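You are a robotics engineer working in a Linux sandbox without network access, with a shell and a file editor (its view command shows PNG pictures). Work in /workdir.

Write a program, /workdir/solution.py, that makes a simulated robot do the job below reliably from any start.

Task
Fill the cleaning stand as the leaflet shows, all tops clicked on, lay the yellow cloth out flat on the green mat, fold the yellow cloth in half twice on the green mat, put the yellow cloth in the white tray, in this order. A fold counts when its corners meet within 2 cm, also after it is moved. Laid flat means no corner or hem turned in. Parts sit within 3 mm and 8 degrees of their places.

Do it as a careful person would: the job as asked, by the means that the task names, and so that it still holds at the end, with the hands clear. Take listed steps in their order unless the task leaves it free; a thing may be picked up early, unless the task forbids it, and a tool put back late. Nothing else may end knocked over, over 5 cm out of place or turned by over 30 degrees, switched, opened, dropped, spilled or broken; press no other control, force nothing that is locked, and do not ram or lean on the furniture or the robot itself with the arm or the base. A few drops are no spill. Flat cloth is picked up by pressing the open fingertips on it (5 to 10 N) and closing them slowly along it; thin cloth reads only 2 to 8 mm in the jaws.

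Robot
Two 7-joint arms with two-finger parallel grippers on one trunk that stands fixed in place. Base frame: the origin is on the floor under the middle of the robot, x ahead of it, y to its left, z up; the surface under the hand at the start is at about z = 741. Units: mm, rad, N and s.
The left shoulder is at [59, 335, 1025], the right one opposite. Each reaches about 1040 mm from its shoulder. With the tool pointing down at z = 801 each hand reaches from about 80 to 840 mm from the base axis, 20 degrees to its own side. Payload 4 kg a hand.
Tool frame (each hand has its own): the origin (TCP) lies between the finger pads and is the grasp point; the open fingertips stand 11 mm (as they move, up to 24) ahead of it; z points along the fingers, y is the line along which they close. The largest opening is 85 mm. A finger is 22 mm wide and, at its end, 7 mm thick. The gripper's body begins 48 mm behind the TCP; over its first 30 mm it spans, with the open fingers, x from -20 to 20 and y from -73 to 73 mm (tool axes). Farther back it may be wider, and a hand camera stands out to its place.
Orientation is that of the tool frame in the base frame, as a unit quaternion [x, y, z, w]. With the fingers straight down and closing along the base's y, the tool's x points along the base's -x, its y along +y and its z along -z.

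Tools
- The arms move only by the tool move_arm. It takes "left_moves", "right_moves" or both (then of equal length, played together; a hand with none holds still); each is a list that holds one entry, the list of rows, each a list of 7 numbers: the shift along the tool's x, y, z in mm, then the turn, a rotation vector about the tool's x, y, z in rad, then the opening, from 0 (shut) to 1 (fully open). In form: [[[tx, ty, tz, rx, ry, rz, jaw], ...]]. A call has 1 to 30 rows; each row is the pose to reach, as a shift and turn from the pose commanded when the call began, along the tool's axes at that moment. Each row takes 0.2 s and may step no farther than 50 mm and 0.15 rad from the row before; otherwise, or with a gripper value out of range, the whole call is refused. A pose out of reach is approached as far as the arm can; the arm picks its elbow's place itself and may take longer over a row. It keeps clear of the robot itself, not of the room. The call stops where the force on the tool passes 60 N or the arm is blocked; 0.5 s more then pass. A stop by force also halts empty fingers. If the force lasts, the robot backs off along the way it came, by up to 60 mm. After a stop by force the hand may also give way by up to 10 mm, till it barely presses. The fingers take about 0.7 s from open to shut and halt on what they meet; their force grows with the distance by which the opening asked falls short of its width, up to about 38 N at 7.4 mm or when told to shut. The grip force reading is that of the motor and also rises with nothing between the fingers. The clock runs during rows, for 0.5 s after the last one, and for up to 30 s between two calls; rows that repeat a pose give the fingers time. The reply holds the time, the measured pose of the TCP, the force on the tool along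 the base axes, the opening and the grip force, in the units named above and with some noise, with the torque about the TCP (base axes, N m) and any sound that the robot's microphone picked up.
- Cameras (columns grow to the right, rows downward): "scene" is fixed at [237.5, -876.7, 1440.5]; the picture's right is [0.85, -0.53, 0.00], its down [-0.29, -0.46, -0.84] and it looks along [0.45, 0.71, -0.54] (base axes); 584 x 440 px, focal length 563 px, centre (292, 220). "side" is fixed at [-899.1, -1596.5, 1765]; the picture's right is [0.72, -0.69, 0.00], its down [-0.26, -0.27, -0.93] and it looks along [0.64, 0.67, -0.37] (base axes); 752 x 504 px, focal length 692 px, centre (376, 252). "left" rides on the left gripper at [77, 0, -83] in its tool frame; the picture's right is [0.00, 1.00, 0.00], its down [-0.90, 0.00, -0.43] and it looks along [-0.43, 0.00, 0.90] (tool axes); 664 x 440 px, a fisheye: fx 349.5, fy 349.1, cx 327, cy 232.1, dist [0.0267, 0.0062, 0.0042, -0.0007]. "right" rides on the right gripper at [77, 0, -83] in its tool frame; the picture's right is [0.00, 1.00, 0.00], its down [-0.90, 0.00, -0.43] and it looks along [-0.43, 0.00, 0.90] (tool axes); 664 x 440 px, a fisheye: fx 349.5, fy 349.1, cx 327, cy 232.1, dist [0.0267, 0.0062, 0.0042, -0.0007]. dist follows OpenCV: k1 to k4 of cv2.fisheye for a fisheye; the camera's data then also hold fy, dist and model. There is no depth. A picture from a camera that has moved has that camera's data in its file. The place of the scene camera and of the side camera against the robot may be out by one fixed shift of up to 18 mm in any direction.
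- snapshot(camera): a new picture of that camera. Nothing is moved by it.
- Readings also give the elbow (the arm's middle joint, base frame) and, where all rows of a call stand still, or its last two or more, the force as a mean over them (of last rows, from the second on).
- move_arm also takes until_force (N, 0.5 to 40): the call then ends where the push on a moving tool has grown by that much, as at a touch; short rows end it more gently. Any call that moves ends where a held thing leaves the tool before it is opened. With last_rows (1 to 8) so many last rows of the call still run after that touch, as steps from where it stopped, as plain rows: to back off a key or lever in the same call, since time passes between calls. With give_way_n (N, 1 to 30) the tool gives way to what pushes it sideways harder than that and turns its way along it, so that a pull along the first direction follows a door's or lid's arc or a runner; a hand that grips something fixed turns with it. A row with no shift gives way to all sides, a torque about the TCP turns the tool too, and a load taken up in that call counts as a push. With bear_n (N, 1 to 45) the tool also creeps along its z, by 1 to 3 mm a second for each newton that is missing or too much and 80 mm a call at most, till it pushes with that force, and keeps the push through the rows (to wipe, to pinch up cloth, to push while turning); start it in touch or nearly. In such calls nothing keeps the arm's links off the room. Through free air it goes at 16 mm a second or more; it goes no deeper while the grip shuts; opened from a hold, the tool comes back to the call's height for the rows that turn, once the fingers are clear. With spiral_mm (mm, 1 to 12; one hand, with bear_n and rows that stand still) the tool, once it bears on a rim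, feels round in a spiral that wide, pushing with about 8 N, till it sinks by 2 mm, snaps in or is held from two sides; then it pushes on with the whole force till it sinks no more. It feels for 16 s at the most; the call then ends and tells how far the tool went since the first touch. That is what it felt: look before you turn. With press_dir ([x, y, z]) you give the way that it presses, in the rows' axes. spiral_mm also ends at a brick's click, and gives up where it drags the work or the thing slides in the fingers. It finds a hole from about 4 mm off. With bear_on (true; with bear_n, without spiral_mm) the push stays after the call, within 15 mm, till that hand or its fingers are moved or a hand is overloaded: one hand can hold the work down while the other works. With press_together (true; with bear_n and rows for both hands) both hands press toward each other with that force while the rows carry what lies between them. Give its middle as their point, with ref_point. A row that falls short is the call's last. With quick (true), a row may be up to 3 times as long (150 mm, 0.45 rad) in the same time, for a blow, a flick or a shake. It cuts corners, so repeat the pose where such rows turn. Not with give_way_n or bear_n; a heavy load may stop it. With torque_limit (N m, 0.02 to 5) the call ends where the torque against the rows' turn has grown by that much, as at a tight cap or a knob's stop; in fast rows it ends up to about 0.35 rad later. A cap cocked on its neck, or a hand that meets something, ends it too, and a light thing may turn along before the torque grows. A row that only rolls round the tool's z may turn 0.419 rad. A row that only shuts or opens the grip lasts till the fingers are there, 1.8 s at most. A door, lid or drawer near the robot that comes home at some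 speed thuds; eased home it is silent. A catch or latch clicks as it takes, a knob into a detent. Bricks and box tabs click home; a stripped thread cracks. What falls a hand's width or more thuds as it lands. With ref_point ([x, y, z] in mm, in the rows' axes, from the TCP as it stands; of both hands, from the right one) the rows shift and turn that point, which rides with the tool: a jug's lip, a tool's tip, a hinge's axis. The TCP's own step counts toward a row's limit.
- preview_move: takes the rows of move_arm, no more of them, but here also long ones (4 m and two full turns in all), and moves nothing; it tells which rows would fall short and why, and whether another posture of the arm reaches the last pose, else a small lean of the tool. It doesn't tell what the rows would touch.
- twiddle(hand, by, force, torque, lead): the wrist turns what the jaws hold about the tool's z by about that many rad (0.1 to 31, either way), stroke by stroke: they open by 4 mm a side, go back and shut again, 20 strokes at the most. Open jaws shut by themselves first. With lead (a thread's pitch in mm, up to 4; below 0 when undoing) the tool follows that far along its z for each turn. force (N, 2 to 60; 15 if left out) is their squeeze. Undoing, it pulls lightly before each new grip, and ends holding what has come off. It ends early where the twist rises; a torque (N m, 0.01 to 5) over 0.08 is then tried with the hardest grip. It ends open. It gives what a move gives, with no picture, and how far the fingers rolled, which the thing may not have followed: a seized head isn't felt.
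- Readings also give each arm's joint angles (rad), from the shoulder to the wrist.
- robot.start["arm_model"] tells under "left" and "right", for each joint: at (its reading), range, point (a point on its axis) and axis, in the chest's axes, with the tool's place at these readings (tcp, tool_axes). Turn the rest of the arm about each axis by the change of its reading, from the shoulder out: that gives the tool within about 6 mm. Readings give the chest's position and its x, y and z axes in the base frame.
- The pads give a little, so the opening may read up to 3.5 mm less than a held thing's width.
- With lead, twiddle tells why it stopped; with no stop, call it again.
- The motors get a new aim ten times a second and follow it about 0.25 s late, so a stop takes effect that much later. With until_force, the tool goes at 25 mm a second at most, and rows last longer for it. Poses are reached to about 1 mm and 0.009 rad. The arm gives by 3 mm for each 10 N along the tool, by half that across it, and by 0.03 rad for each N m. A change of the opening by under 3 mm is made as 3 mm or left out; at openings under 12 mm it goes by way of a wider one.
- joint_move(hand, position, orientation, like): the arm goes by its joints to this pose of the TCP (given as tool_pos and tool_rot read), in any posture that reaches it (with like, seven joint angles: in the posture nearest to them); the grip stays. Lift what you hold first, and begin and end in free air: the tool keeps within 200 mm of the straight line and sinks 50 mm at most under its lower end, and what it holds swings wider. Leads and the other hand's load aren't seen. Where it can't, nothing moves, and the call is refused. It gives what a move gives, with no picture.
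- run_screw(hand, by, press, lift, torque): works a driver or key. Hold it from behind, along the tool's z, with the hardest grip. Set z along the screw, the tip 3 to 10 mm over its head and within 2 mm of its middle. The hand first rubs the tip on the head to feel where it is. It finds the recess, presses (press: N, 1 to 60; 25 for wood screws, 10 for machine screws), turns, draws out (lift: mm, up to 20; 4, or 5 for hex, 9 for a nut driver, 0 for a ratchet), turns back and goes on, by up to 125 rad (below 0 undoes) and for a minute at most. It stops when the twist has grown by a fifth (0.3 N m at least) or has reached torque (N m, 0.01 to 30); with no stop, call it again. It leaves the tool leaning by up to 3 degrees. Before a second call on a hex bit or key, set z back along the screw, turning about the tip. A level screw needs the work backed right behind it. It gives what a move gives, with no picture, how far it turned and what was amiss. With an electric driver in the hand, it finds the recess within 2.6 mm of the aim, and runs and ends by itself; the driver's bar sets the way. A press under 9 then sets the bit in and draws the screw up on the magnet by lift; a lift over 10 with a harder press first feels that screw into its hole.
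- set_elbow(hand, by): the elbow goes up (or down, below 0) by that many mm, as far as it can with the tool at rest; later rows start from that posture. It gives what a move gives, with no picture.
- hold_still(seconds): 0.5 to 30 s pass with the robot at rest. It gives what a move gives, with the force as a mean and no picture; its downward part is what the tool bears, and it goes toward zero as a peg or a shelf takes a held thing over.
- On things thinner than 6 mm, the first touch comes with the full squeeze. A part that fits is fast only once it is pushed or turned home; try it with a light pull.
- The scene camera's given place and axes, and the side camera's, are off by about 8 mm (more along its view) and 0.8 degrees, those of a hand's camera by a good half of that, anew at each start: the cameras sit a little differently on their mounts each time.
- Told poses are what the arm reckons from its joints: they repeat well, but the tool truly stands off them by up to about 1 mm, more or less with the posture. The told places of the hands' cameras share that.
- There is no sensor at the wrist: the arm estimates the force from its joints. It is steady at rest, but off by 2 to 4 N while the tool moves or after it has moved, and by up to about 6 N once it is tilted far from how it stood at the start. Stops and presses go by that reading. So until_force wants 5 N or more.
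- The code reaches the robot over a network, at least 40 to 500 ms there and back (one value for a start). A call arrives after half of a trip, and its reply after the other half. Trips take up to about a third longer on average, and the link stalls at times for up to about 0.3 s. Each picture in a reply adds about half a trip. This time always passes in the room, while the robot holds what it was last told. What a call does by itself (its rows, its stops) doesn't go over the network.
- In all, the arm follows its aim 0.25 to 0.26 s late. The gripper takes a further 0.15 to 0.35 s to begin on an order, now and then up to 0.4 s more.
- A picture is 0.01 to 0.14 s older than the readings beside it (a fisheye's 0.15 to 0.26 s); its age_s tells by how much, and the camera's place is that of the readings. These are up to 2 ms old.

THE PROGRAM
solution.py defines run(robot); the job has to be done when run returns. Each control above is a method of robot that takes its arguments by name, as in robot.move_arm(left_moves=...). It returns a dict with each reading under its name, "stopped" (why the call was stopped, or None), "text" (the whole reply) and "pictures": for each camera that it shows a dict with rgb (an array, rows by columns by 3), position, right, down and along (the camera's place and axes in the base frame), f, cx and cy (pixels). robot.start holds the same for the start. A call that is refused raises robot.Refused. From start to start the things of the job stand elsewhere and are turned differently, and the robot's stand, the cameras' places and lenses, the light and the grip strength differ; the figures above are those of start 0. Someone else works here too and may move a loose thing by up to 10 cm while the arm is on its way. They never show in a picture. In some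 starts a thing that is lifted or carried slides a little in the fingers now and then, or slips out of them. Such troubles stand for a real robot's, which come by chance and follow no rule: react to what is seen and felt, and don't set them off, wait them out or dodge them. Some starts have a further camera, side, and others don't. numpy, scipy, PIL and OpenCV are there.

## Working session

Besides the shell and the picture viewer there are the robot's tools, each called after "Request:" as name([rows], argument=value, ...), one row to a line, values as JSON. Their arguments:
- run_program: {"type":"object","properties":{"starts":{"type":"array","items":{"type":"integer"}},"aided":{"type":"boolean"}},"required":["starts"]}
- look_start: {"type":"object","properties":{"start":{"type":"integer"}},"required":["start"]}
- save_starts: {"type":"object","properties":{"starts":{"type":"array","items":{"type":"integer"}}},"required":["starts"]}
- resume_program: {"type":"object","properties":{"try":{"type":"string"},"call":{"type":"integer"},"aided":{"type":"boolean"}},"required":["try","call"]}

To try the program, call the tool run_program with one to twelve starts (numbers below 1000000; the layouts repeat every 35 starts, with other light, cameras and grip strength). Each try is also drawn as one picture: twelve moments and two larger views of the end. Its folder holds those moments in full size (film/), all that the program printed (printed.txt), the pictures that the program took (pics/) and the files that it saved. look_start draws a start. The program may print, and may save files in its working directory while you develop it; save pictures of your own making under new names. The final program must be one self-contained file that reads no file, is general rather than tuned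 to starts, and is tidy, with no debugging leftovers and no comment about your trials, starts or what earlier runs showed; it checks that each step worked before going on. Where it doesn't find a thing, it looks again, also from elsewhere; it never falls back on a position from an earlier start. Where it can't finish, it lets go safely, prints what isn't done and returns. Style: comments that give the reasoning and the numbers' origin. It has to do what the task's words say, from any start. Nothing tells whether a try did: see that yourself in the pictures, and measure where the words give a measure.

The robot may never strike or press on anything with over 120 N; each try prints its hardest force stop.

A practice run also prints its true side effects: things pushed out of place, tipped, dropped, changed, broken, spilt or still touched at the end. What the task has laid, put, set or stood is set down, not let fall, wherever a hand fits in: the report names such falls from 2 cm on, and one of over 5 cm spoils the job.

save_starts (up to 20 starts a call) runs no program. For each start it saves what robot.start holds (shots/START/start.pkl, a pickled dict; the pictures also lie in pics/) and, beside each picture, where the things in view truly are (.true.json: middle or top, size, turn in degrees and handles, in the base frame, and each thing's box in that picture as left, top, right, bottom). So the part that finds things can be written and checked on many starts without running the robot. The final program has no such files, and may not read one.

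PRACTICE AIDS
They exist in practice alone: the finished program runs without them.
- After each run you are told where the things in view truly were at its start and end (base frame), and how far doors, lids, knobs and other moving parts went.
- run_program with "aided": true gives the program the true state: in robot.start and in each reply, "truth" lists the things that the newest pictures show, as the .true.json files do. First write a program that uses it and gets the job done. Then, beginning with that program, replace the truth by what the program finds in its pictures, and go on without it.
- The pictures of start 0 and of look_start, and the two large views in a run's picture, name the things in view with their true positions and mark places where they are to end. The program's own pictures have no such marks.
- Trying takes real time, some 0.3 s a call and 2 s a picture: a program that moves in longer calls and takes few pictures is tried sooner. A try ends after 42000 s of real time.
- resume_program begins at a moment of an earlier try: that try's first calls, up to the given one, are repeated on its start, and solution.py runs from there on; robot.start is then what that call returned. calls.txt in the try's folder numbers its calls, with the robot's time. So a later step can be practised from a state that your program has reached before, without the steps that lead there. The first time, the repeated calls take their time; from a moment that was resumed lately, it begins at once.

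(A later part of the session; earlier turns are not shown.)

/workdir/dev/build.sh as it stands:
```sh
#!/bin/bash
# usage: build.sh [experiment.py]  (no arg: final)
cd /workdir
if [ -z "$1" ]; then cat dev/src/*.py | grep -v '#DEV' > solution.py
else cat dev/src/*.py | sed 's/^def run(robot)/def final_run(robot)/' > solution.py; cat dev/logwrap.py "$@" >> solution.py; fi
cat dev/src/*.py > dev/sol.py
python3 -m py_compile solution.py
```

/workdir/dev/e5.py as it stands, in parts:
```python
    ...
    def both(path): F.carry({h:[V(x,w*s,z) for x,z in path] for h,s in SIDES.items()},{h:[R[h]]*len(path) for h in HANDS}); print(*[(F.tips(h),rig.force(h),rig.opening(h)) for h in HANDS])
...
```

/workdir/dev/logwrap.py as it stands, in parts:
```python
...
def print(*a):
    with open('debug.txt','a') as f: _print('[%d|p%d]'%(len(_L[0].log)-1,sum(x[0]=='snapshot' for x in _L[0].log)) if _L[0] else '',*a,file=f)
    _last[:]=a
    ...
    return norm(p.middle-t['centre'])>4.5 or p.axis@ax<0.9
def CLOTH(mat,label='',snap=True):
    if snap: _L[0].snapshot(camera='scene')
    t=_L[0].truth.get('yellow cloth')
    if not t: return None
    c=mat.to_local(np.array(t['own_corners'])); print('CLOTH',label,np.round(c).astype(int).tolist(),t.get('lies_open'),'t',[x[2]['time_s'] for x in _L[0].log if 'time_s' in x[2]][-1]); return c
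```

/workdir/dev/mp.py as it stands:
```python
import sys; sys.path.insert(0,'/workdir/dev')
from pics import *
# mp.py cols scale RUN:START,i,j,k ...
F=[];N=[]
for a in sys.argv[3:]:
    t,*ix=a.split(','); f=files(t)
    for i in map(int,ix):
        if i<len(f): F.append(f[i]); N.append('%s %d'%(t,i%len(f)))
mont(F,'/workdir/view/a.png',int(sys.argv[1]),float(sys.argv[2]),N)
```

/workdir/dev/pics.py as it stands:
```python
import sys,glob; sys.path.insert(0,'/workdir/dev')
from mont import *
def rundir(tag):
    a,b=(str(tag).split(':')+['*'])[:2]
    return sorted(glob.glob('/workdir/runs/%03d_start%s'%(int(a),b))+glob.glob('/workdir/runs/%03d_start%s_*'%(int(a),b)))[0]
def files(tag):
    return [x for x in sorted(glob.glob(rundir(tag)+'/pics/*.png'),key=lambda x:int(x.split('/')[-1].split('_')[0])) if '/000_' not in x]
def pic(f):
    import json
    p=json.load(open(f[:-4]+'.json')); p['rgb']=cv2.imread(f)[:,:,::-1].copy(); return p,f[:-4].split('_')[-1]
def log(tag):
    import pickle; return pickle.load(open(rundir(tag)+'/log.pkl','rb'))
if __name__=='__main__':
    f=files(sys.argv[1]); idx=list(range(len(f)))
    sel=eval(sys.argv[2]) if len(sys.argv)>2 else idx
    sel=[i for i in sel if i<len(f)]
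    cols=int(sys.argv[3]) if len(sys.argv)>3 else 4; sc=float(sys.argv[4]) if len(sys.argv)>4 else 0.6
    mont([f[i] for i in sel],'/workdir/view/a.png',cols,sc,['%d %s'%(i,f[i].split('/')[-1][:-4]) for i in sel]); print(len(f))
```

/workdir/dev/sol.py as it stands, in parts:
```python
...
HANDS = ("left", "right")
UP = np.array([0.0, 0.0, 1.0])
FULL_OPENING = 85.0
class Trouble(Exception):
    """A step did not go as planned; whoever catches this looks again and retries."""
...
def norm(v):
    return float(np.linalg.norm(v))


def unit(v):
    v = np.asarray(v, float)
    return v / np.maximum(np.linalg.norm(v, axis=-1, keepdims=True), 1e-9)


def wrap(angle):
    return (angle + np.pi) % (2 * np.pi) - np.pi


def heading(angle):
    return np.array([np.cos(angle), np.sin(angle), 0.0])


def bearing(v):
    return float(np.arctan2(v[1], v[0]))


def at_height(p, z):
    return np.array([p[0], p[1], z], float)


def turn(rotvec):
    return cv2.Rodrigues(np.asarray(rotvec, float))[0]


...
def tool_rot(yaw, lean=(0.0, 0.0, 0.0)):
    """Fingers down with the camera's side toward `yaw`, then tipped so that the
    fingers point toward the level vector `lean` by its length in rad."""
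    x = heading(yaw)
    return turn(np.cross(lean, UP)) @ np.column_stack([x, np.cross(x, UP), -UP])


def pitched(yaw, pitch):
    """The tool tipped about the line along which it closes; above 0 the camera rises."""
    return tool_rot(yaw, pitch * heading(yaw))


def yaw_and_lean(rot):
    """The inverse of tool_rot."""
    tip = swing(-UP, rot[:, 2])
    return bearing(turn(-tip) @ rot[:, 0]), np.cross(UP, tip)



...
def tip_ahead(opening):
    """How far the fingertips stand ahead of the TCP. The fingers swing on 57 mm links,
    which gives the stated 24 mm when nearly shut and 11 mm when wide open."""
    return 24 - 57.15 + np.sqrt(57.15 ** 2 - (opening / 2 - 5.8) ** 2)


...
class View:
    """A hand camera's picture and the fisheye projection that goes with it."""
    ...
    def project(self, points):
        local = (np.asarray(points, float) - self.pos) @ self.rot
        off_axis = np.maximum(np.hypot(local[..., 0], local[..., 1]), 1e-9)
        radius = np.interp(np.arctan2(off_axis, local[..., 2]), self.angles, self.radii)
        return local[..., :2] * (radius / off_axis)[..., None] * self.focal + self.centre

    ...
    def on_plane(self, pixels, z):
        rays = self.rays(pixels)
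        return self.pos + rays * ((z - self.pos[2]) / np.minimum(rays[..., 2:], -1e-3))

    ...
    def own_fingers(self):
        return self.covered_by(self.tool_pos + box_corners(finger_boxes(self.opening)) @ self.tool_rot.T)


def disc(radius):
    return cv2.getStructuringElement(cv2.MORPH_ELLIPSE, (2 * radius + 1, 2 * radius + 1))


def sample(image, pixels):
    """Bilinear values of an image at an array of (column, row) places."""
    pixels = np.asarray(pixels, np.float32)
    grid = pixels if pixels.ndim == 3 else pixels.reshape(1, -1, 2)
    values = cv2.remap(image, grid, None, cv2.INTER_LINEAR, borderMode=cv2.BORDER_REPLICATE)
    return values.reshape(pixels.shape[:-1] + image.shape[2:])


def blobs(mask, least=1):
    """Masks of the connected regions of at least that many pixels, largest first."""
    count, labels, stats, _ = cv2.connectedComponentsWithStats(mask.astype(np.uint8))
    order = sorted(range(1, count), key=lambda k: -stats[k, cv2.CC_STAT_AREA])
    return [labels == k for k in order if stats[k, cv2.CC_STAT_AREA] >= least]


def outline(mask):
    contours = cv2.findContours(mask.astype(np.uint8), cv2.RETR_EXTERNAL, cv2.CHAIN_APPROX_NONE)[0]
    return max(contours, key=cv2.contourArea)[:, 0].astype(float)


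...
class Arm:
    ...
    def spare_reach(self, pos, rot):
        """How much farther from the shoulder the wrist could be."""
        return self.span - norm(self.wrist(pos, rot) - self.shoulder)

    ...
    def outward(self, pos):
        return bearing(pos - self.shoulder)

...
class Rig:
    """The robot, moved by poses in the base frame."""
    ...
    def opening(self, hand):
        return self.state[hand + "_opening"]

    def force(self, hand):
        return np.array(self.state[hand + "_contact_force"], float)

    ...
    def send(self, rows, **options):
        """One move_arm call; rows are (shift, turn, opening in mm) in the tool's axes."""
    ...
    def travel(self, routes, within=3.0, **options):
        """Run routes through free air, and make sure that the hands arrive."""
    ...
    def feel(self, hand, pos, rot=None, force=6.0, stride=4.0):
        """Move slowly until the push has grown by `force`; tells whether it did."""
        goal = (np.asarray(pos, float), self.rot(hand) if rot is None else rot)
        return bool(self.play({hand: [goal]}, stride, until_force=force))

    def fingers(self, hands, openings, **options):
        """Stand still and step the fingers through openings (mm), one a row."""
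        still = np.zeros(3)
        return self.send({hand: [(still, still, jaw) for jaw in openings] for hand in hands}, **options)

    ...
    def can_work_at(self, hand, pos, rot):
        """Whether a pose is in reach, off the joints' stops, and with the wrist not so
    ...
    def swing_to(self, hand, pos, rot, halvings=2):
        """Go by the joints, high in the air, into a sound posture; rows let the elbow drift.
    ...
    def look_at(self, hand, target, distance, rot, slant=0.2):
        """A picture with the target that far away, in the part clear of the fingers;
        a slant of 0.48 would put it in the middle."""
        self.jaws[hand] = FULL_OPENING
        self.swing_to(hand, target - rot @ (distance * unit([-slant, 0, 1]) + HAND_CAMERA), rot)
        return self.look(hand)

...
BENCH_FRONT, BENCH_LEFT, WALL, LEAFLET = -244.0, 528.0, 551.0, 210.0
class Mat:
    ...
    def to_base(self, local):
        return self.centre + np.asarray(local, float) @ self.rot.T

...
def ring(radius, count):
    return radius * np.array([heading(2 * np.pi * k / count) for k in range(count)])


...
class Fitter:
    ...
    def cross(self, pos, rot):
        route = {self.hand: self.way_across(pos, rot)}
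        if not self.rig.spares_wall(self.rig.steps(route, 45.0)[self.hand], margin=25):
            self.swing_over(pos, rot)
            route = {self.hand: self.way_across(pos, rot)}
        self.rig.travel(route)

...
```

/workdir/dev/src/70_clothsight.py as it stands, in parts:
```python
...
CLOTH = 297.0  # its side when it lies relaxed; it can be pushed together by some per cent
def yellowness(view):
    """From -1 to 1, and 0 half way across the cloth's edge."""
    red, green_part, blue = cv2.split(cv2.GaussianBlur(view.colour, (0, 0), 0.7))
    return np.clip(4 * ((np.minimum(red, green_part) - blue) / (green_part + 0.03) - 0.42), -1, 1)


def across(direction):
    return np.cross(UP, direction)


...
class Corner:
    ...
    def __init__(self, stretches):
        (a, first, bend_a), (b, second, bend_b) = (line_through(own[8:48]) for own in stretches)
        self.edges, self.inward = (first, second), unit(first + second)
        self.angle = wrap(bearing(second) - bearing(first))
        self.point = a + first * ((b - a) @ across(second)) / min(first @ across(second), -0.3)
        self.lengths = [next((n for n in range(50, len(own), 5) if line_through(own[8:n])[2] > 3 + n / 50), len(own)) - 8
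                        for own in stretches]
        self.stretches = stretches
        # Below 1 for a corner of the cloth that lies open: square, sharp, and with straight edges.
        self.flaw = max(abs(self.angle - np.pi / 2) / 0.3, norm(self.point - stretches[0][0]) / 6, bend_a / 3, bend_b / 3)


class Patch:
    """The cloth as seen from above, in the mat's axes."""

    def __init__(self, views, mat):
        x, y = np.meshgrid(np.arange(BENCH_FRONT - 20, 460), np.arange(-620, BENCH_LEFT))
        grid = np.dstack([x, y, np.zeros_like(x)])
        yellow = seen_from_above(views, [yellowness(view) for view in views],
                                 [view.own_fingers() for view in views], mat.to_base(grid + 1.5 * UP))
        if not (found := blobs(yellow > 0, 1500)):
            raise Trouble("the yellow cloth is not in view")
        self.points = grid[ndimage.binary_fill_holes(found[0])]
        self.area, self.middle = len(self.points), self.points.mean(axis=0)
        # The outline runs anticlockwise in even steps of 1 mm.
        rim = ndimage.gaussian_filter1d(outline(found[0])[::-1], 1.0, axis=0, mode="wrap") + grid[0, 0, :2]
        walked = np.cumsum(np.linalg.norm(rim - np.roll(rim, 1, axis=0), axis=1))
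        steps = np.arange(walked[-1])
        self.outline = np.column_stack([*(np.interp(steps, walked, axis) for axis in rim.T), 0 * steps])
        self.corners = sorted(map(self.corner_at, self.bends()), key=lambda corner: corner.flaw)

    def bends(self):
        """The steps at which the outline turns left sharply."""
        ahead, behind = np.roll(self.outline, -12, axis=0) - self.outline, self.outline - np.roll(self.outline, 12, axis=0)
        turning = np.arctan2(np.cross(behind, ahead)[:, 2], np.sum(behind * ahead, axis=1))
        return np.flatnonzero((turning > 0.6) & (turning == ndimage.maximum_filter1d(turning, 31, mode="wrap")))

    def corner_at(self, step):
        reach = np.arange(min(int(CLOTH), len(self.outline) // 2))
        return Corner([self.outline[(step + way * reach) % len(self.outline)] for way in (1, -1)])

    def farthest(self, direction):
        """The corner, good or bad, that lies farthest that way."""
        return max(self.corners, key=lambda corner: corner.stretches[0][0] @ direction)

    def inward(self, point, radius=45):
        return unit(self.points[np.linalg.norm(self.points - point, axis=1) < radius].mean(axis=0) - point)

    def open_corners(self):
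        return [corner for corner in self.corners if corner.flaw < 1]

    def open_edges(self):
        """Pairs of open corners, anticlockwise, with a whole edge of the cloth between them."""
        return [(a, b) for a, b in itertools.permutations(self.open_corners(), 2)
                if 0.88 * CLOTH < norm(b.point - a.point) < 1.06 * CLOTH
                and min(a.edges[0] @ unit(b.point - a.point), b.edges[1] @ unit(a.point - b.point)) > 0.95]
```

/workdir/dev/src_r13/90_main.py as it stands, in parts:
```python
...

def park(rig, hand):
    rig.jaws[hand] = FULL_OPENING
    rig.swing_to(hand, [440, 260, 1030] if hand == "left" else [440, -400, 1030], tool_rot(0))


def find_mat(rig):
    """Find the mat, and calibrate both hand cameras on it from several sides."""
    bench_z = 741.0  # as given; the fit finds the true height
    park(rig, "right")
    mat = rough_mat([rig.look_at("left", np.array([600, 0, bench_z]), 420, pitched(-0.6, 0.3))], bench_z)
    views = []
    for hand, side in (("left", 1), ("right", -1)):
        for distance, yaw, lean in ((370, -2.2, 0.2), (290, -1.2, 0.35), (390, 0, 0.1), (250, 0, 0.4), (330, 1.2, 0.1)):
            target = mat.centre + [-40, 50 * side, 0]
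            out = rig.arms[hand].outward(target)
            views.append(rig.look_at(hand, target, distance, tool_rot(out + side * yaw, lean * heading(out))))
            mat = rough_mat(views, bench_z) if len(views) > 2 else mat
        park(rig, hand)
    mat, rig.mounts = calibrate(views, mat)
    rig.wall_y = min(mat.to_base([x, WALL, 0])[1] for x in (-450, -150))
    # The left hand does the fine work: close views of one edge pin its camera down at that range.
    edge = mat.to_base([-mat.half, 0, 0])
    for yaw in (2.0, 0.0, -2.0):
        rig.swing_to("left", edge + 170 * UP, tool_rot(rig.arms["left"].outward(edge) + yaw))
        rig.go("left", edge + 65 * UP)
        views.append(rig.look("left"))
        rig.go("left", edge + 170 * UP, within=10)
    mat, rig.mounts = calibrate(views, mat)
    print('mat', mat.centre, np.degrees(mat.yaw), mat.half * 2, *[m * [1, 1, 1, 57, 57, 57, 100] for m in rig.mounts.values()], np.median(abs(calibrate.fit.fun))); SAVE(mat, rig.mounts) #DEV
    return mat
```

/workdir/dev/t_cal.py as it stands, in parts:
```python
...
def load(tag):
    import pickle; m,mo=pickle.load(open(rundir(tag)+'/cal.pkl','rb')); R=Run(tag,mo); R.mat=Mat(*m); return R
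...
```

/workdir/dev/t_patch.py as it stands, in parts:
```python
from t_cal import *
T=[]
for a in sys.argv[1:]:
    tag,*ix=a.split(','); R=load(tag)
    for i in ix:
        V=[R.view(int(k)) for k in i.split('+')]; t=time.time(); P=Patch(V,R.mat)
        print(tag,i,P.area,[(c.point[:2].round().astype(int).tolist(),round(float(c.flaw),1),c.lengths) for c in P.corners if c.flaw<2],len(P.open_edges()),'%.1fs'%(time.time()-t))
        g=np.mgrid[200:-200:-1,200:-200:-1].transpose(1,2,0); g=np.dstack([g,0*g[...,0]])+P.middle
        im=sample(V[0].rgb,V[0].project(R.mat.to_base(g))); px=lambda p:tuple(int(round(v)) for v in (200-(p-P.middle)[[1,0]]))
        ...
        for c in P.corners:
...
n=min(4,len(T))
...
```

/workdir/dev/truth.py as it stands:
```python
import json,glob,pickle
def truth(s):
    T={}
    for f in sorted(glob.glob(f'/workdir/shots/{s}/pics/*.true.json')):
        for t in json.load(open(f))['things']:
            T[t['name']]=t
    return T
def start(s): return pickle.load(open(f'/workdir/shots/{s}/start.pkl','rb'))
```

View /workdir/view/a.png

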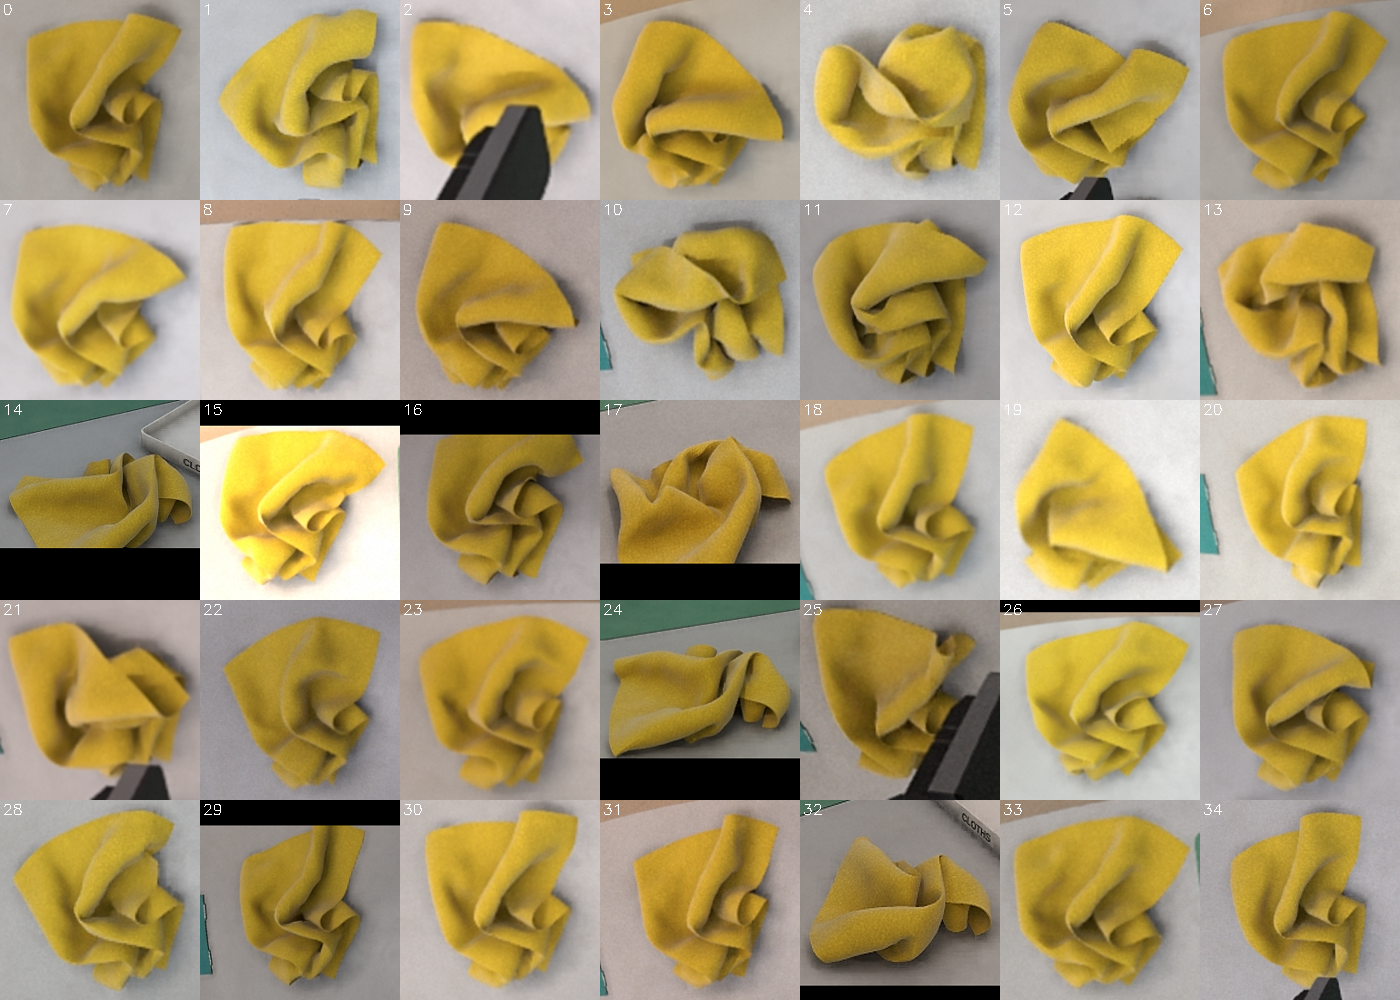

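```bash
cd /workdir && grep -n "def seen_from_above" -A16 dev/src/45_partsight.py; grep -n "def bench_grid" -A8 dev/src/45_partsight.py; python3 dev/mp.py 4 0.55 14:0,18,19,20,25,28,29,30,23 14:3,18,19,20,25,28,29,30,23
```

```text
106:def seen_from_above(views, images, unknown, grid):
107-    """The mean of what the views show at each grid point; 0 where none sees it."""
108-    total, count = 0.0, 0.0
109-    for view, image, mask in zip(views, images, unknown):
110-        pixels = view.project(grid)
111-        weight = view.inside(pixels) * sample((~mask).astype(np.float32), pixels)
112-        total, count = total + weight * sample(image, pixels), count + weight
113-    return (total / np.maximum(count, min(len(views), 2))).astype(np.float32)
114-
115-
116-def off_bench(view, mat):
117-    pixels = np.dstack(np.indices(view.value.shape)[::-1])
118-    x = mat.to_local(view.on_plane(pixels, mat.z + 10))[..., 0]
119-    return (x < BENCH_FRONT - 5) | (x > LEAFLET + 30)
120-
121-
122-def search_part(shape, views, unknown, mat):
100:def bench_grid(mat, pitch):
101-    """Points over the part of the bench where parts can be, as a picture's rows and columns."""
102-    x, y = np.meshgrid(np.arange(BENCH_FRONT, LEAFLET + 20, pitch), np.arange(-mat.half, BENCH_LEFT + 4, pitch))
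103-    return mat.to_base(np.dstack([x, y, np.full_like(x, -MAT_THICKNESS)]))
104-
105-
106-def seen_from_above(views, images, unknown, grid):
107-    """The mean of what the views show at each grid point; 0 where none sees it."""
108-    total, count = 0.0, 0.0
```

View /workdir/view/a.png

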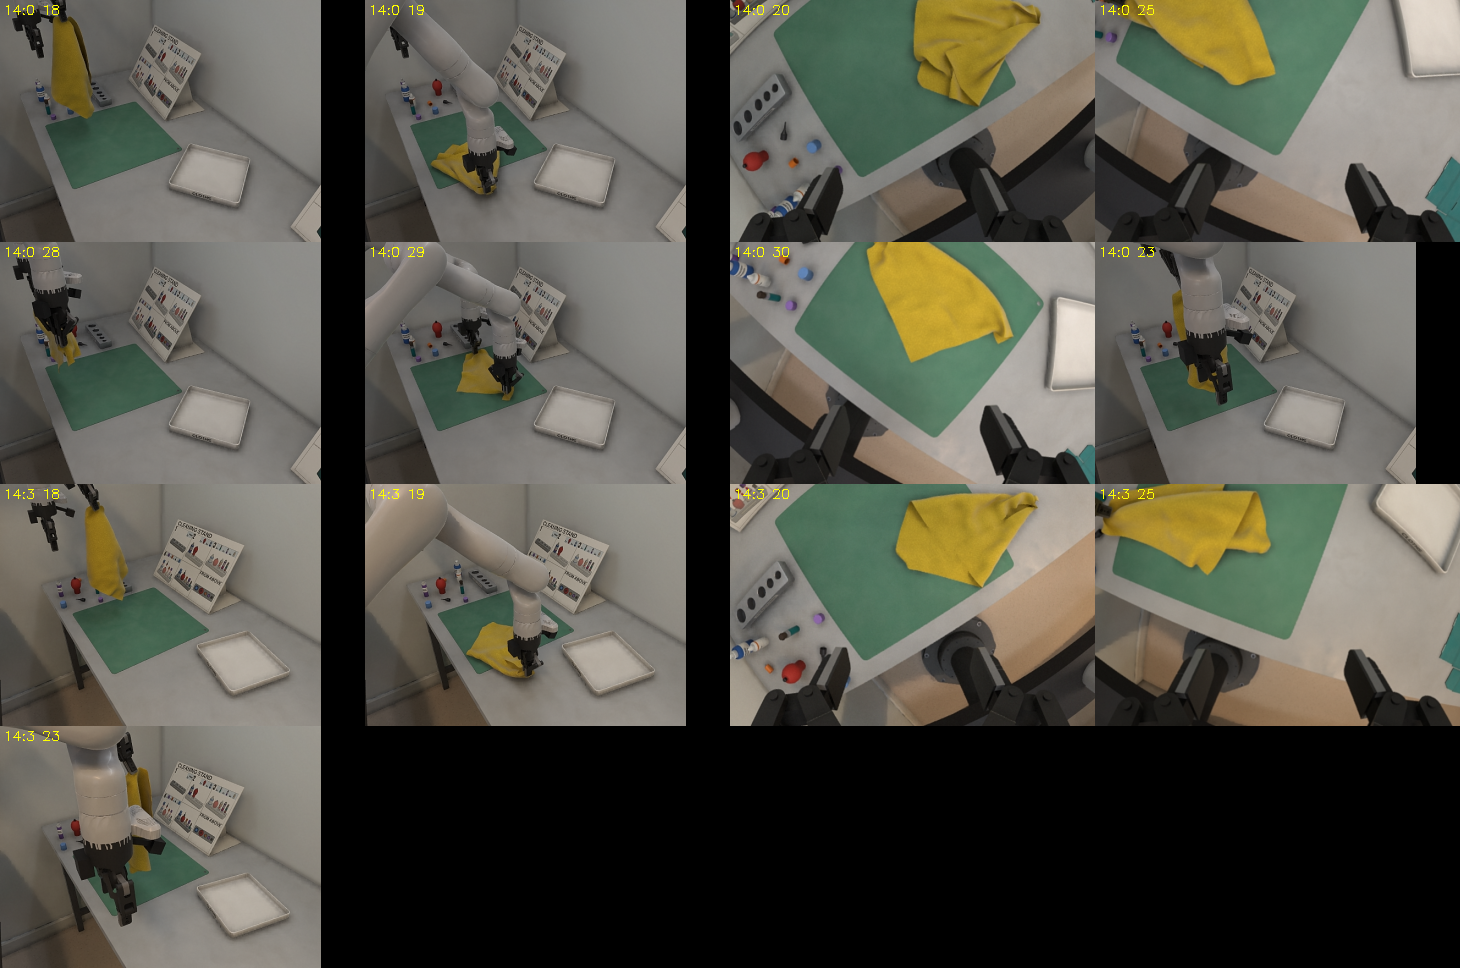

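```bash
cd /workdir && python3 - <<'P'
import re
s=open('dev/src/70_clothsight.py').read()
a=s.index('class Patch:'); b=s.index('    def bends(self):')
s=s[:a]+'''class Patch:
    """The cloth as one view from above shows it, in the mat's axes."""

    def __init__(self, view, mat):
        x, y = np.meshgrid(np.arange(BENCH_FRONT - 60, 460), np.arange(-680, BENCH_LEFT))
        self.mat, self.grid = mat, np.dstack([x, y, np.zeros_like(x)])
        yellow, known = self.yellow_in(view)
        if not (found := blobs(yellow, 4000)):
            raise Trouble("the yellow cloth is not in view")
        self.mask = ndimage.binary_fill_holes(found[0])
        self.whole = known[ndimage.binary_dilation(self.mask, iterations=3)].all()
        self.points = self.grid[self.mask]
        self.area, self.middle = len(self.points), self.points.mean(axis=0)
        # The outline runs anticlockwise in even steps of 1 mm.
        rim = ndimage.gaussian_filter1d(outline(self.mask)[::-1], 1.0, axis=0, mode="wrap") + self.grid[0, 0, :2]
        walked = np.cumsum(np.linalg.norm(rim - np.roll(rim, 1, axis=0), axis=1))
        steps = np.arange(walked[-1])
        self.outline = np.column_stack([*(np.interp(steps, walked, axis) for axis in rim.T), 0 * steps])
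        self.corners = sorted(map(self.corner_at, self.bends()), key=lambda corner: corner.flaw)

    def yellow_in(self, view):
        """Which points of the grid are yellow in that view, and which it shows at all.
        The sheen on a ridge is pale, so thin slits are closed."""
        pixels = view.project(self.mat.to_base(self.grid + 1.5 * UP))
        known = view.inside(pixels) & (sample(view.own_fingers().astype(np.float32), pixels) < 0.5)
        yellow = known & (sample(yellowness(view), pixels) > 0)
        return cv2.morphologyEx(yellow.astype(np.uint8), cv2.MORPH_CLOSE, disc(4)) > 0, known

    def still_there(self, view, point, radius):
        """Whether a close view shows the outline round that point where it was, within some 10 mm."""
        yellow, known = self.yellow_in(view)
        known &= np.linalg.norm(self.grid - point, axis=2) < radius
        rim = self.mask & ~ndimage.binary_erosion(self.mask)
        print('still', np.sum(known & (yellow != self.mask)) / max(np.sum(known & rim), 1), np.sum(known & rim)) #DEV
        return np.sum(known & (yellow != self.mask)) <= 10 * np.sum(known & rim)

'''+s[b:]
s=s.replace('''        return max(self.corners, key=lambda corner: corner.stretches[0][0] @ direction)
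''','''        return max(self.corners or [self.corner_at(np.argmax(self.outline @ direction))],
                   key=lambda corner: corner.tip @ direction)
''').replace('''        self.stretches = stretches
''','''        self.stretches, self.tip = stretches, stretches[0][0]
''').replace('norm(self.point - stretches[0][0])','norm(self.point - self.tip)')
s=s.rstrip('\n')+'''

    def box(self):
        """The least rectangle round the cloth: its middle, the direction of the axis that
        points most nearly at the robot, and its length that way and across."""
        (x, y), _, degrees = cv2.minAreaRect(self.outline[:, :2].astype(np.float32))
        way = -heading(wrap(4 * np.radians(degrees)) / 4)
        return np.array([x, y, 0.0]), way, np.ptp(self.outline @ way), np.ptp(self.outline @ across(way))

    def shortfall(self):
        """The widest gap between that rectangle's sides and the cloth."""
        middle, way, *size = self.box()
        square = ring(1, 400) / np.abs(ring(1, 400)).max(axis=1, keepdims=True)
        sides = middle + square[:, :2] * size / 2 @ [way, across(way)]
        return np.linalg.norm(sides[:, None] - self.outline, axis=2).min(axis=1).max()

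'''
open('dev/src/70_clothsight.py','w').write(s)
P
rm dev/src/80_folder.py
cat > dev/src/75_clothhands.py <<'P'

# ---------------------------------------------------------------- handling cloth

SIDES = {"left": 1, "right": -1}
PINCH = 36.0  # the fingers gather this much cloth; less gives no fold that they can hold


def park(rig, hand):
    rig.jaws[hand] = FULL_OPENING
    rig.swing_to(hand, [300, 300, 1030] if hand == "left" else [400, -450, 1030], tool_rot(0))


class ClothHands:
    """Pinches, carries and lays cloth. Places are those of the shut fingertips, and
    they and all yaws are in the mat's axes."""

    def __init__(self, rig, mat):
        self.rig, self.mat = rig, mat
        self.holding = set()

    def pose(self, tips, rot):
        """The tool's pose with the fingertips' lowest edge at the height of `tips`."""
        return self.mat.to_base(tips) - tip_ahead(0) * rot[:, 2] + UP * (10 * abs(rot[2, 0]) + 7 * abs(rot[2, 1])), rot

    def tips(self, hand):
        pos, rot = self.rig.pose(hand)
        return (pos - self.pose(np.zeros(3), rot)[0]) @ self.mat.rot

    def yaw(self, hand):
        return yaw_and_lean(self.rig.rot(hand))[0] - self.mat.yaw

    def reaching(self, hand, tips, rot):
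        """That pose, with the fingers tipped away from the shoulder as far as the reach demands."""
        arm = self.rig.arms[hand]
        axis = np.cross(heading(arm.outward(self.mat.to_base(tips))), UP)
        for lean in np.arange(0, 1.2, 0.02):
            pose = self.pose(tips, turn(axis * lean) @ rot)
            if arm.spare_reach(*pose) > 10 + min(tips[2] / 10, 20):
                break
        return pose

    def pinch_pose(self, hand, middle, yaws, least_pitch=0.0):
        """A pose with both fingertips on the cloth, at the first of these yaws that will do.
        For more reach the hand may only tip about the line along which it closes."""
        for tip, yaw in itertools.product((0, -0.1, 0.1, -0.2, 0.2, -0.3, 0.3, -0.45, 0.45), yaws):
            pos, rot = self.pose(middle, pitched(self.mat.yaw + yaw, least_pitch + tip))
            if all(self.rig.can_work_at(hand, pos + height * UP, rot) for height in (0, 70)):
                return pos, rot
        raise Trouble("the cloth is out of reach")

    def see(self, hand, place, whole=True):
        """Look down on the cloth; it is looked for all along the bench if it is not at `place`."""
        elsewhere = [(-30, -60, 0), (-60, -370, 0), (-60, 200, 0), (120, -250, 0)]
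        for attempt in range(8):
            view = self.rig.look_at(hand, self.mat.to_base(place), 380 + 8 * attempt, pitched(self.mat.yaw, 0.35), 0.36)
            try:
                patch = Patch(view, self.mat)
            except Trouble:
                place = elsewhere[attempt % 4]
                continue
            print('patch', patch.whole, '%.2f' % (patch.area / CLOTH ** 2), 'box', np.round(patch.box()[2:]), '%.1f' % patch.shortfall(), [(c.point[:2].round().astype(int).tolist(), round(float(c.flaw), 1), c.lengths) for c in patch.corners if c.flaw < 2]); CLOTH_(self.mat, snap=False) #DEV
            if patch.whole or not whole:
                return patch
            place = patch.middle
        raise Trouble("the yellow cloth is not in view")

    def pinch(self, patch, poses, seen_within=70):
        """Press the open fingertips on the cloth and close them slowly along it."""
        rig = self.rig
        for hand, (pos, rot) in poses.items():
            rig.jaws[hand] = PINCH
            rig.swing_to(hand, pos + 170 * UP + 40 * rot[:, 0], rot)
        rig.travel({hand: [(pos + 70 * UP, rot)] for hand, (pos, rot) in poses.items()})
        for hand, (pos, rot) in poses.items():
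            if not patch.still_there(rig.look(hand), at_height(self.tips(hand), 0), seen_within):
                raise Trouble("the cloth is no longer where it was")
            free = rig.force(hand) #DEV
            rig.feel(hand, pos - 12 * UP, rot, stride=5)
            print('felt', hand, self.tips(hand), free, rig.force(hand), 'pitch %.2f' % rot[2, 0]) #DEV
        rig.fingers(poses, [PINCH, PINCH, *np.linspace(PINCH, 0, 11), 0, 0, 0], bear_n=7)
        print('pinched', *[(hand, rig.opening(hand), self.tips(hand)[2].round(1)) for hand in poses]); [rig.look(hand) for hand in poses] #DEV
        self.holding |= set(poses)
        self.check_hold()

    def check_hold(self):
        if any(self.rig.opening(hand) < 1.0 for hand in self.holding):  # one layer reads 2 mm or more
            raise Trouble("the cloth is not in the fingers")

    def carry(self, paths, stride=30):
        """Move the hands together, each through its list of (tips, yaw, pitch)."""
        self.rig.travel({hand: [self.reaching(hand, tips, pitched(self.mat.yaw + yaw, pitch)) for tips, yaw, pitch in path]
                         for hand, path in paths.items()}, within=8, stride=stride)
        self.check_hold()

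    def grips(self):
        """The middle between the hands that hold, half their distance, and the yaw that they face."""
        left, right = (self.tips(hand if hand in self.holding else min(self.holding)) for hand in HANDS)
        return (left + right) / 2, norm(left - right) / 2, bearing(across(right - left))

    def carry_abreast(self, path, half, pitch=0.0, stride=30):
        """Both hands, back to back and 2 * half apart, take their middle through a list of (place, yaw)."""
        self.carry({hand: [(place + side * half * across(heading(yaw)), yaw + side * np.pi / 2, pitch) for place, yaw in path]
                    for hand, side in SIDES.items()}, stride)

    def release(self, hands, opening=45):
        self.holding -= set(hands)
        self.rig.fingers(hands, [15, opening, opening])
        self.lift(hands)

    def lift(self, hands):
        tips, rots = {hand: self.tips(hand) for hand in hands}, {hand: self.rig.rot(hand) for hand in hands}
        self.rig.travel({hand: [self.reaching(hand, at_height(tips[hand], max(z, tips[hand][2])), rots[hand]) for z in (50, 170)]
                         for hand in hands}, within=15, stride=30)

    def unpinch(self, way):
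        """Undo the pinches at an edge whose outside lies toward `way`: pressing lightly, pull the
        cloth taut, then open so that the outer fingers push the gathered cloth out flat."""
        moves = [(0, 0)] * 4 + [(run, 0) for run in np.linspace(4, 24, 6)]
        moves += [(24 + 0.6 * jaw, jaw) for jaw in np.linspace(8, PINCH + 8, 10)]
        self.holding = set()
        self.rig.send({hand: [(run * (self.mat.rot @ way) @ self.rig.rot(hand), np.zeros(3), jaw) for run, jaw in moves + moves[-1:]]
                       for hand in HANDS}, bear_n=6)
        print('unpinch', *[(self.tips(h).round(), self.rig.force(h)) for h in HANDS], self.rig.state['stopped']); [self.rig.look(hand) for hand in HANDS] #DEV
        self.lift(HANDS)


def laying_path(end, way, hang, drag):
    """Places through which cloth that hangs that far down is laid out behind the hands.
    The start is shallow, so that the hem is dragged out by `drag` mm rather than tucked under."""
    start = at_height(end - way * (hang - end[2] + drag), hang + 15)
    return [start + 40 * UP, start, start + way * (drag + 50) - 60 * UP, end]

P
cat > dev/src/80_folder.py <<'P'

# ---------------------------------------------------------------- spreading and folding

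AHEAD, LEFT = heading(0), heading(np.pi / 2)
MARGIN = 14.0  # from the middle of a finger to the cloth's edge beside it: half its width and 3 mm


class Folder:
    """Spreads, folds and puts away the cloth. Places are in the mat's axes."""

    def __init__(self, rig, mat):
        self.rig, self.mat, self.hands = rig, mat, ClothHands(rig, mat)
        self.place = np.array([-80.0, -370.0, 0.0])  # where to look first
        self.twists = itertools.cycle((0.0, -0.8, 0.8))

    def look(self):
        park(self.rig, "left")
        patch = self.hands.see("right", self.place)
        self.place = patch.middle
        return patch

    def lay_abreast(self, end, way, hang, drag, half=None, pitch=0.0):
        """Lift the cloth with both hands until it hangs free, and lay it out toward `way`."""
        middle, apart, yaw = self.hands.grips()
        half, last_yaw = half or apart, wrap(2 * bearing(way)) / 2
        self.hands.carry({hand: [(at_height(self.hands.tips(hand), 90), self.hands.yaw(hand), pitch)] for hand in HANDS})
        top, *rest = laying_path(end, way, hang, drag)
        self.hands.carry_abreast(list(zip(np.linspace(at_height(middle, top[2]), top, 5), np.linspace(yaw, last_yaw, 5))), half, pitch)
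        print('abreast', half, *[self.rig.force(h) for h in HANDS]); CLOTH_(self.mat, 'hang') #DEV
        self.hands.carry_abreast([(place, last_yaw) for place in rest], half, pitch, stride=25)
        self.place = at_height(end - way * hang / 2, 0)

    def trail(self):
        """Let the cloth hang from the right hand and lay it out along the bench's front.
        The corner farthest from the grip hangs lowest, and ends up at the left tip."""
        hands, yaw = self.hands, next(self.twists)
        top, *rest = laying_path(np.array([-110, -390, 40]), -LEFT, 360, 160)
        hands.carry({"right": [(at_height(hands.tips("right"), 60), hands.yaw("right"), 0),
                               (at_height(self.place, 230), hands.yaw("right"), 0),
                               (at_height(self.place, top[2]), yaw, 0), (top, yaw, 0)]})
        CLOTH_(self.mat, 'hang1') #DEV
        hands.carry({"right": [(place, yaw, 0) for place in rest]})
        self.place = np.array([-110.0, -200.0, 0.0])

    def shake_out(self, patch):
        """From a heap: take a corner, find the next one along its edge, and lay the cloth out by both."""
        hands, corner = self.hands, (patch.open_corners() or [patch.farthest(LEFT)])[0]
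        inward = patch.inward(corner.tip)
        yaws = sorted(wrap(bearing(inward) + np.array([-1, 1]) * np.pi / 2), key=abs)
        hands.pinch(patch, {"right": hands.pinch_pose("right", corner.tip + (12 + PINCH / 2) * inward, yaws)})
        self.trail()
        if corner.flaw >= 1:
            return hands.release(["right"])
        for _ in range(4):
            held = hands.tips("right")
            patch = hands.see("left", [-110, held[1] + 340, 0], whole=False)
            # Measured along the cloth, which rises to the right hand.
            def reach(point):
                return norm(point - at_height(held, 0)) + held[2] / 2
            nexts = [other for other in patch.open_corners() if 0.7 * CLOTH < reach(other.point) < CLOTH
                     and max(edge @ unit(at_height(held, 0) - other.point) for edge in other.edges) > 0.94]
            if nexts:
                along, inward = sorted(nexts[0].edges, key=lambda edge: edge @ (nexts[0].point - held))
                grip = nexts[0].point + MARGIN * along + (8 + PINCH / 2) * inward
                hands.pinch(patch, {"left": hands.pinch_pose("left", grip, bearing(-along) + np.array([0, -0.4, 0.4, -0.8]))})
                self.lay_abreast(np.array([40, -15, 45]), AHEAD, 255, 75, min(reach(grip), CLOTH - 45) / 2)
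                return hands.release(HANDS)
            tip = patch.farthest(LEFT)
            print('tip', tip.tip, tip.flaw, tip.lengths, reach(tip.tip)) #DEV
            if tip.flaw > 1.5:
                park(self.rig, "left")
                self.trail()
                continue
            stretch = tip.stretches[np.argmax(tip.lengths)]
            grip = stretch[85] + 24 * patch.inward(stretch[85], 25)
            hands.pinch(patch, {"left": hands.pinch_pose("left", grip, [bearing(grip - held)])})
            self.lay_abreast(np.array([40, -40, 45]), AHEAD, 225, 100, reach(grip) / 2 - 3)
            hands.release(["left"])
        hands.release(["right"])

    def pinch_abreast(self, patch, left, right, pitch=0.0):
        yaw = bearing(left - right)
        self.hands.pinch(patch, {"right": self.hands.pinch_pose("right", right, [yaw - np.pi], pitch),
                                 "left": self.hands.pinch_pose("left", left, [yaw], pitch)}, seen_within=190)

    def lay_flat(self, patch, left, right):
        """Take the near edge by its corners, and lay the cloth on the mat from the far side."""
        along = unit(right.point - left.point)
        inside = (8 + PINCH / 2) * across(along)
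        self.pinch_abreast(patch, left.point + MARGIN * along + inside, right.point - MARGIN * along + inside)
        end = np.array([-125, -10, 16])
        self.lay_abreast(end, -AHEAD, 255, 70)
        self.hands.carry_abreast([(end + [9, 0, -13], 0)], self.hands.grips()[1], stride=5)
        [self.rig.look(hand) for hand in HANDS] #DEV
        self.hands.unpinch(-AHEAD)

    def turn_over(self, patch):
        """Bring the far edge of a nearly flat cloth to the near side."""
        middle, way, length, width = patch.box()
        line = middle + (length / 2 - 70) * way
        left, right = (line - side * (width / 2 - MARGIN - 6) * across(way) for side in SIDES.values())
        self.pinch_abreast(patch, left, right)
        self.lay_abreast(np.array([10, -15, 45]), AHEAD, 210, 90)
        self.hands.release(HANDS)

    def spread(self):
        for _ in range(6):
            patch = self.look()
            if patch.shortfall() < 9 and min(patch.box()[2:]) > 0.96 * CLOTH:
                return patch
            near = [(a, b) for a, b in patch.open_edges() if unit(a.point - b.point) @ LEFT > 0.7]
            print('=====', len(near), self.rig.state['time_s']) #DEV
            if near:
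                self.lay_flat(patch, *near[0])
            elif patch.area > 0.8 * CLOTH ** 2:
                self.turn_over(patch)
            else:
                self.shake_out(patch)
        raise Trouble("the cloth does not come to lie flat")

P
python3 - <<'P'
s=open('/workdir/dev/src/90_main.py').read()
a=s.index('def park'); b=s.index('def find_mat')
open('/workdir/dev/src/90_main.py','w').write(s[:a]+s[b:])
s=open('/workdir/dev/logwrap.py').read().replace('def CLOTH(','def CLOTH_(')
open('/workdir/dev/logwrap.py','w').write(s)
s=open('/workdir/dev/t_patch.py').read().replace('P=Patch(V,R.mat)','P=Patch(V[0],R.mat)').replace("len(P.open_edges()),","len(P.open_edges()),P.whole,np.round(P.box()[2:]),'%.1f'%P.shortfall(),")
open('/workdir/dev/t_patch.py','w').write(s)
P
cat > dev/e8.py <<'P'

def main(robot):
    rig=Rig(robot); mat=find_mat(rig); F=Folder(rig,mat); F.spread(); print('flat',rig.state['time_s'])
P
dev/build.sh dev/e8.py && cd dev && python3 t_patch.py 14:0,14,30 14:3,14,20 19:0,-2,-4 2>&1 | cut -c1-250; python3 - <<'P'
from truth import *
print([(s,)+tuple(int(v) for v in truth(s)['green mat']['centre'][:2]) for s in range(35)])
P
```

```text
14:0 14 25845 [([-156, -478], 0.4, [102, 142]), ([-157, -287], 1.4, [42, 72]), ([12, -350], 1.5, [97, 77])] 0 True [189. 193.] 67.9 0.2s
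14:0 30 44116 [([-96, -48], 0.4, [182, 242]), ([33, 170], 1.5, [252, 42]), ([48, 168], 2.0, [42, 117])] 0 False [220. 291.] 100.8 0.1s
14:3 14 21275 [([-237, -354], 1.0, [97, 62])] 0 True [180. 174.] 59.6 0.1s
14:3 20 43213 [([-195, -104], 1.2, [237, 162]), ([31, -73], 1.8, [107, 289]), ([-89, -353], 1.8, [57, 42])] 0 True [200. 345.] 133.3 0.1s
19:0 -2 78112 [([-151, -128], 0.4, [289, 289]), ([131, -116], 0.5, [287, 287]), ([-138, 157], 0.6, [287, 287]), ([149, 170], 1.3, [62, 287])] 2 False [299. 299.] 23.9 0.1s
19:0 -4 4298 [([114, -36], 1.4, [162, 42]), ([49, -11], 1.6, [57, 77])] 0 False [ 64. 196.] 48.5 0.1sTraceback (most recent call last):
  File "<stdin>", line 2, in <module>
KeyError: 'centre'
```

```bash
cd /workdir/dev && python3 - <<'P'
from truth import *
print(truth(0)['green mat']); print([ (k,v) for k,v in truth(0).items() if 'tray' in k or 'goal' in k])
P
```

```text
{'name': 'green mat', 'top': [586.0, 11.0, 741.0], 'size': [392.0, 392.0], 'yaw': -93.0}
[('tray', {'name': 'tray', 'top': [771.0, -354.0, 743.0], 'size': [209.0, 209.0], 'yaw': -55.0})]
```

View /workdir/view/a.png

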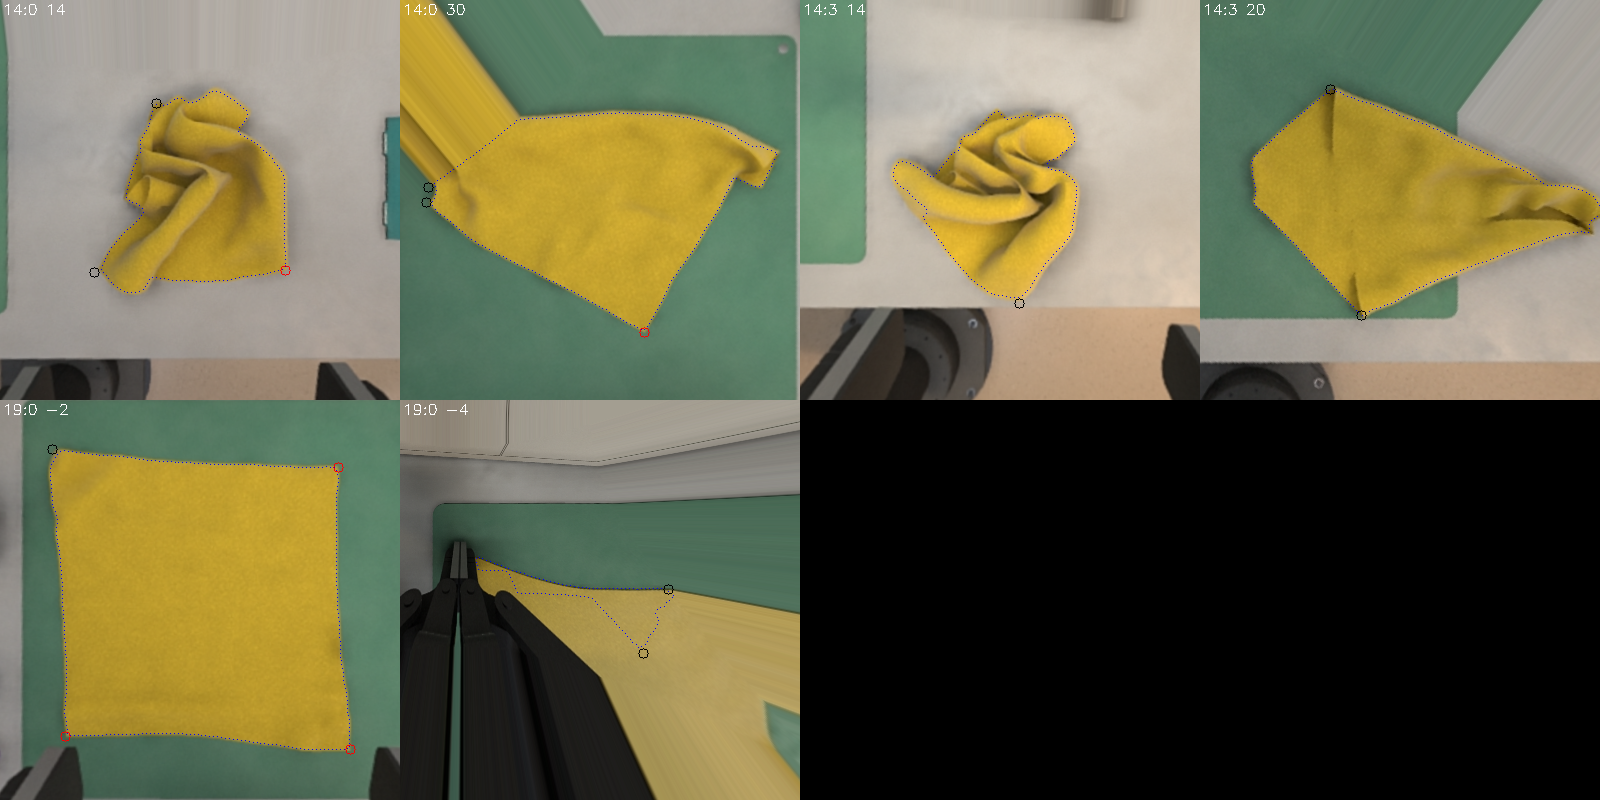

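```bash
cd /workdir/dev && python3 - <<'P'
from t_cal import *
from truth import *
print([(s,)+tuple(int(v) for v in truth(s)['green mat']['top'][:2]) for s in range(35)])
out=[]
for s in range(40):
    st=start(s)
    for h in HANDS:
        v=View(st['pictures'][h],h,(np.array(st[h+'_tool_pos']),Rotation.from_quat(st[h+'_tool_rot']).as_matrix()),85,np.zeros(7))
        r,g,b=cv2.split(cv2.GaussianBlur(v.colour,(0,0),1.5)); y=(np.minimum(r,g)-b)/(g+0.03)
        m=truth(s)['green mat']['top']
        px=np.dstack(np.indices(v.value.shape)[::-1]); P=v.on_plane(px,m[2])
        fl=(P[...,0]<m[0]-300)&(v.value>0.4)&(y>0.08)
        if fl.sum()>2000: out.append((s,h[0],round(float(np.percentile(y[fl],90)),2),int(np.median(v.hue[fl]))))
print(sorted(out,key=lambda x:-x[2])[:12])
R=load('19:0'); v=R.view(-4); r,g,b=cv2.split(cv2.GaussianBlur(v.colour,(0,0),1.5)); y=(np.minimum(r,g)-b)/(g+0.03); print(np.percentile(y[y>0.2],[2,10,50,90]),np.percentile(v.hue[y>0.2],[2,10,50,90]))
P
```

```text
[(0, 586, 11), (1, 636, 48), (2, 650, 62), (3, 669, 61), (4, 579, -69), (5, 651, -45), (6, 581, 25), (7, 610, -22), (8, 584, 97), (9, 620, 6), (10, 598, -8), (11, 655, 37), (12, 638, 7), (13, 608, -64), (14, 575, 53), (15, 590, -25), (16, 584, -15), (17, 609, 102), (18, 588, 10), (19, 602, -22), (20, 620, 23), (21, 687, 9), (22, 625, -23), (23, 589, -37), (24, 624, -89), (25, 699, 51), (26, 625, -33), (27, 643, -2), (28, 636, 101), (29, 570, -34), (30, 569, 17), (31, 589, -32), (32, 661, 55), (33, 591, 12), (34, 576, 101)]
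[(25, 'r', 0.17, 28), (2, 'r', 0.16, 28), (38, 'r', 0.16, 29), (2, 'l', 0.15, 27), (3, 'l', 0.15, 29), (3, 'r', 0.15, 28), (5, 'r', 0.15, 29), (7, 'r', 0.15, 28), (8, 'r', 0.15, 27), (21, 'l', 0.15, 27), (21, 'r', 0.15, 29), (24, 'r', 0.15, 28)]
[0.31 0.38 0.46 0.58] [44.28 45.   46.18 46.95]
```

```bash
cd /workdir && sed -i 's|(green_part + 0.03) - 0.42)|(green_part + 0.03) - 0.31)|' dev/src/70_clothsight.py && sed -i 's|pitched(self.mat.yaw, 0.35), 0.36)|pitched(self.mat.yaw, 0.3), 0.3)|; s|380 + 8 \* attempt|400 + 8 * attempt|' dev/src/75_clothhands.py && python3 - <<'P'
p='/workdir/dev/src/80_folder.py'; s=open(p).read()
s=s.replace('''hands, corner = self.hands, (patch.open_corners() or [patch.farthest(LEFT)])[0]''','''hands, corner = self.hands, (patch.corners or [patch.farthest(LEFT)])[0]''').replace('if corner.flaw >= 1:','if corner.flaw > 1.3:')
open(p,'w').write(s)
P
dev/build.sh dev/e8.py
```

```text
(no output)
```

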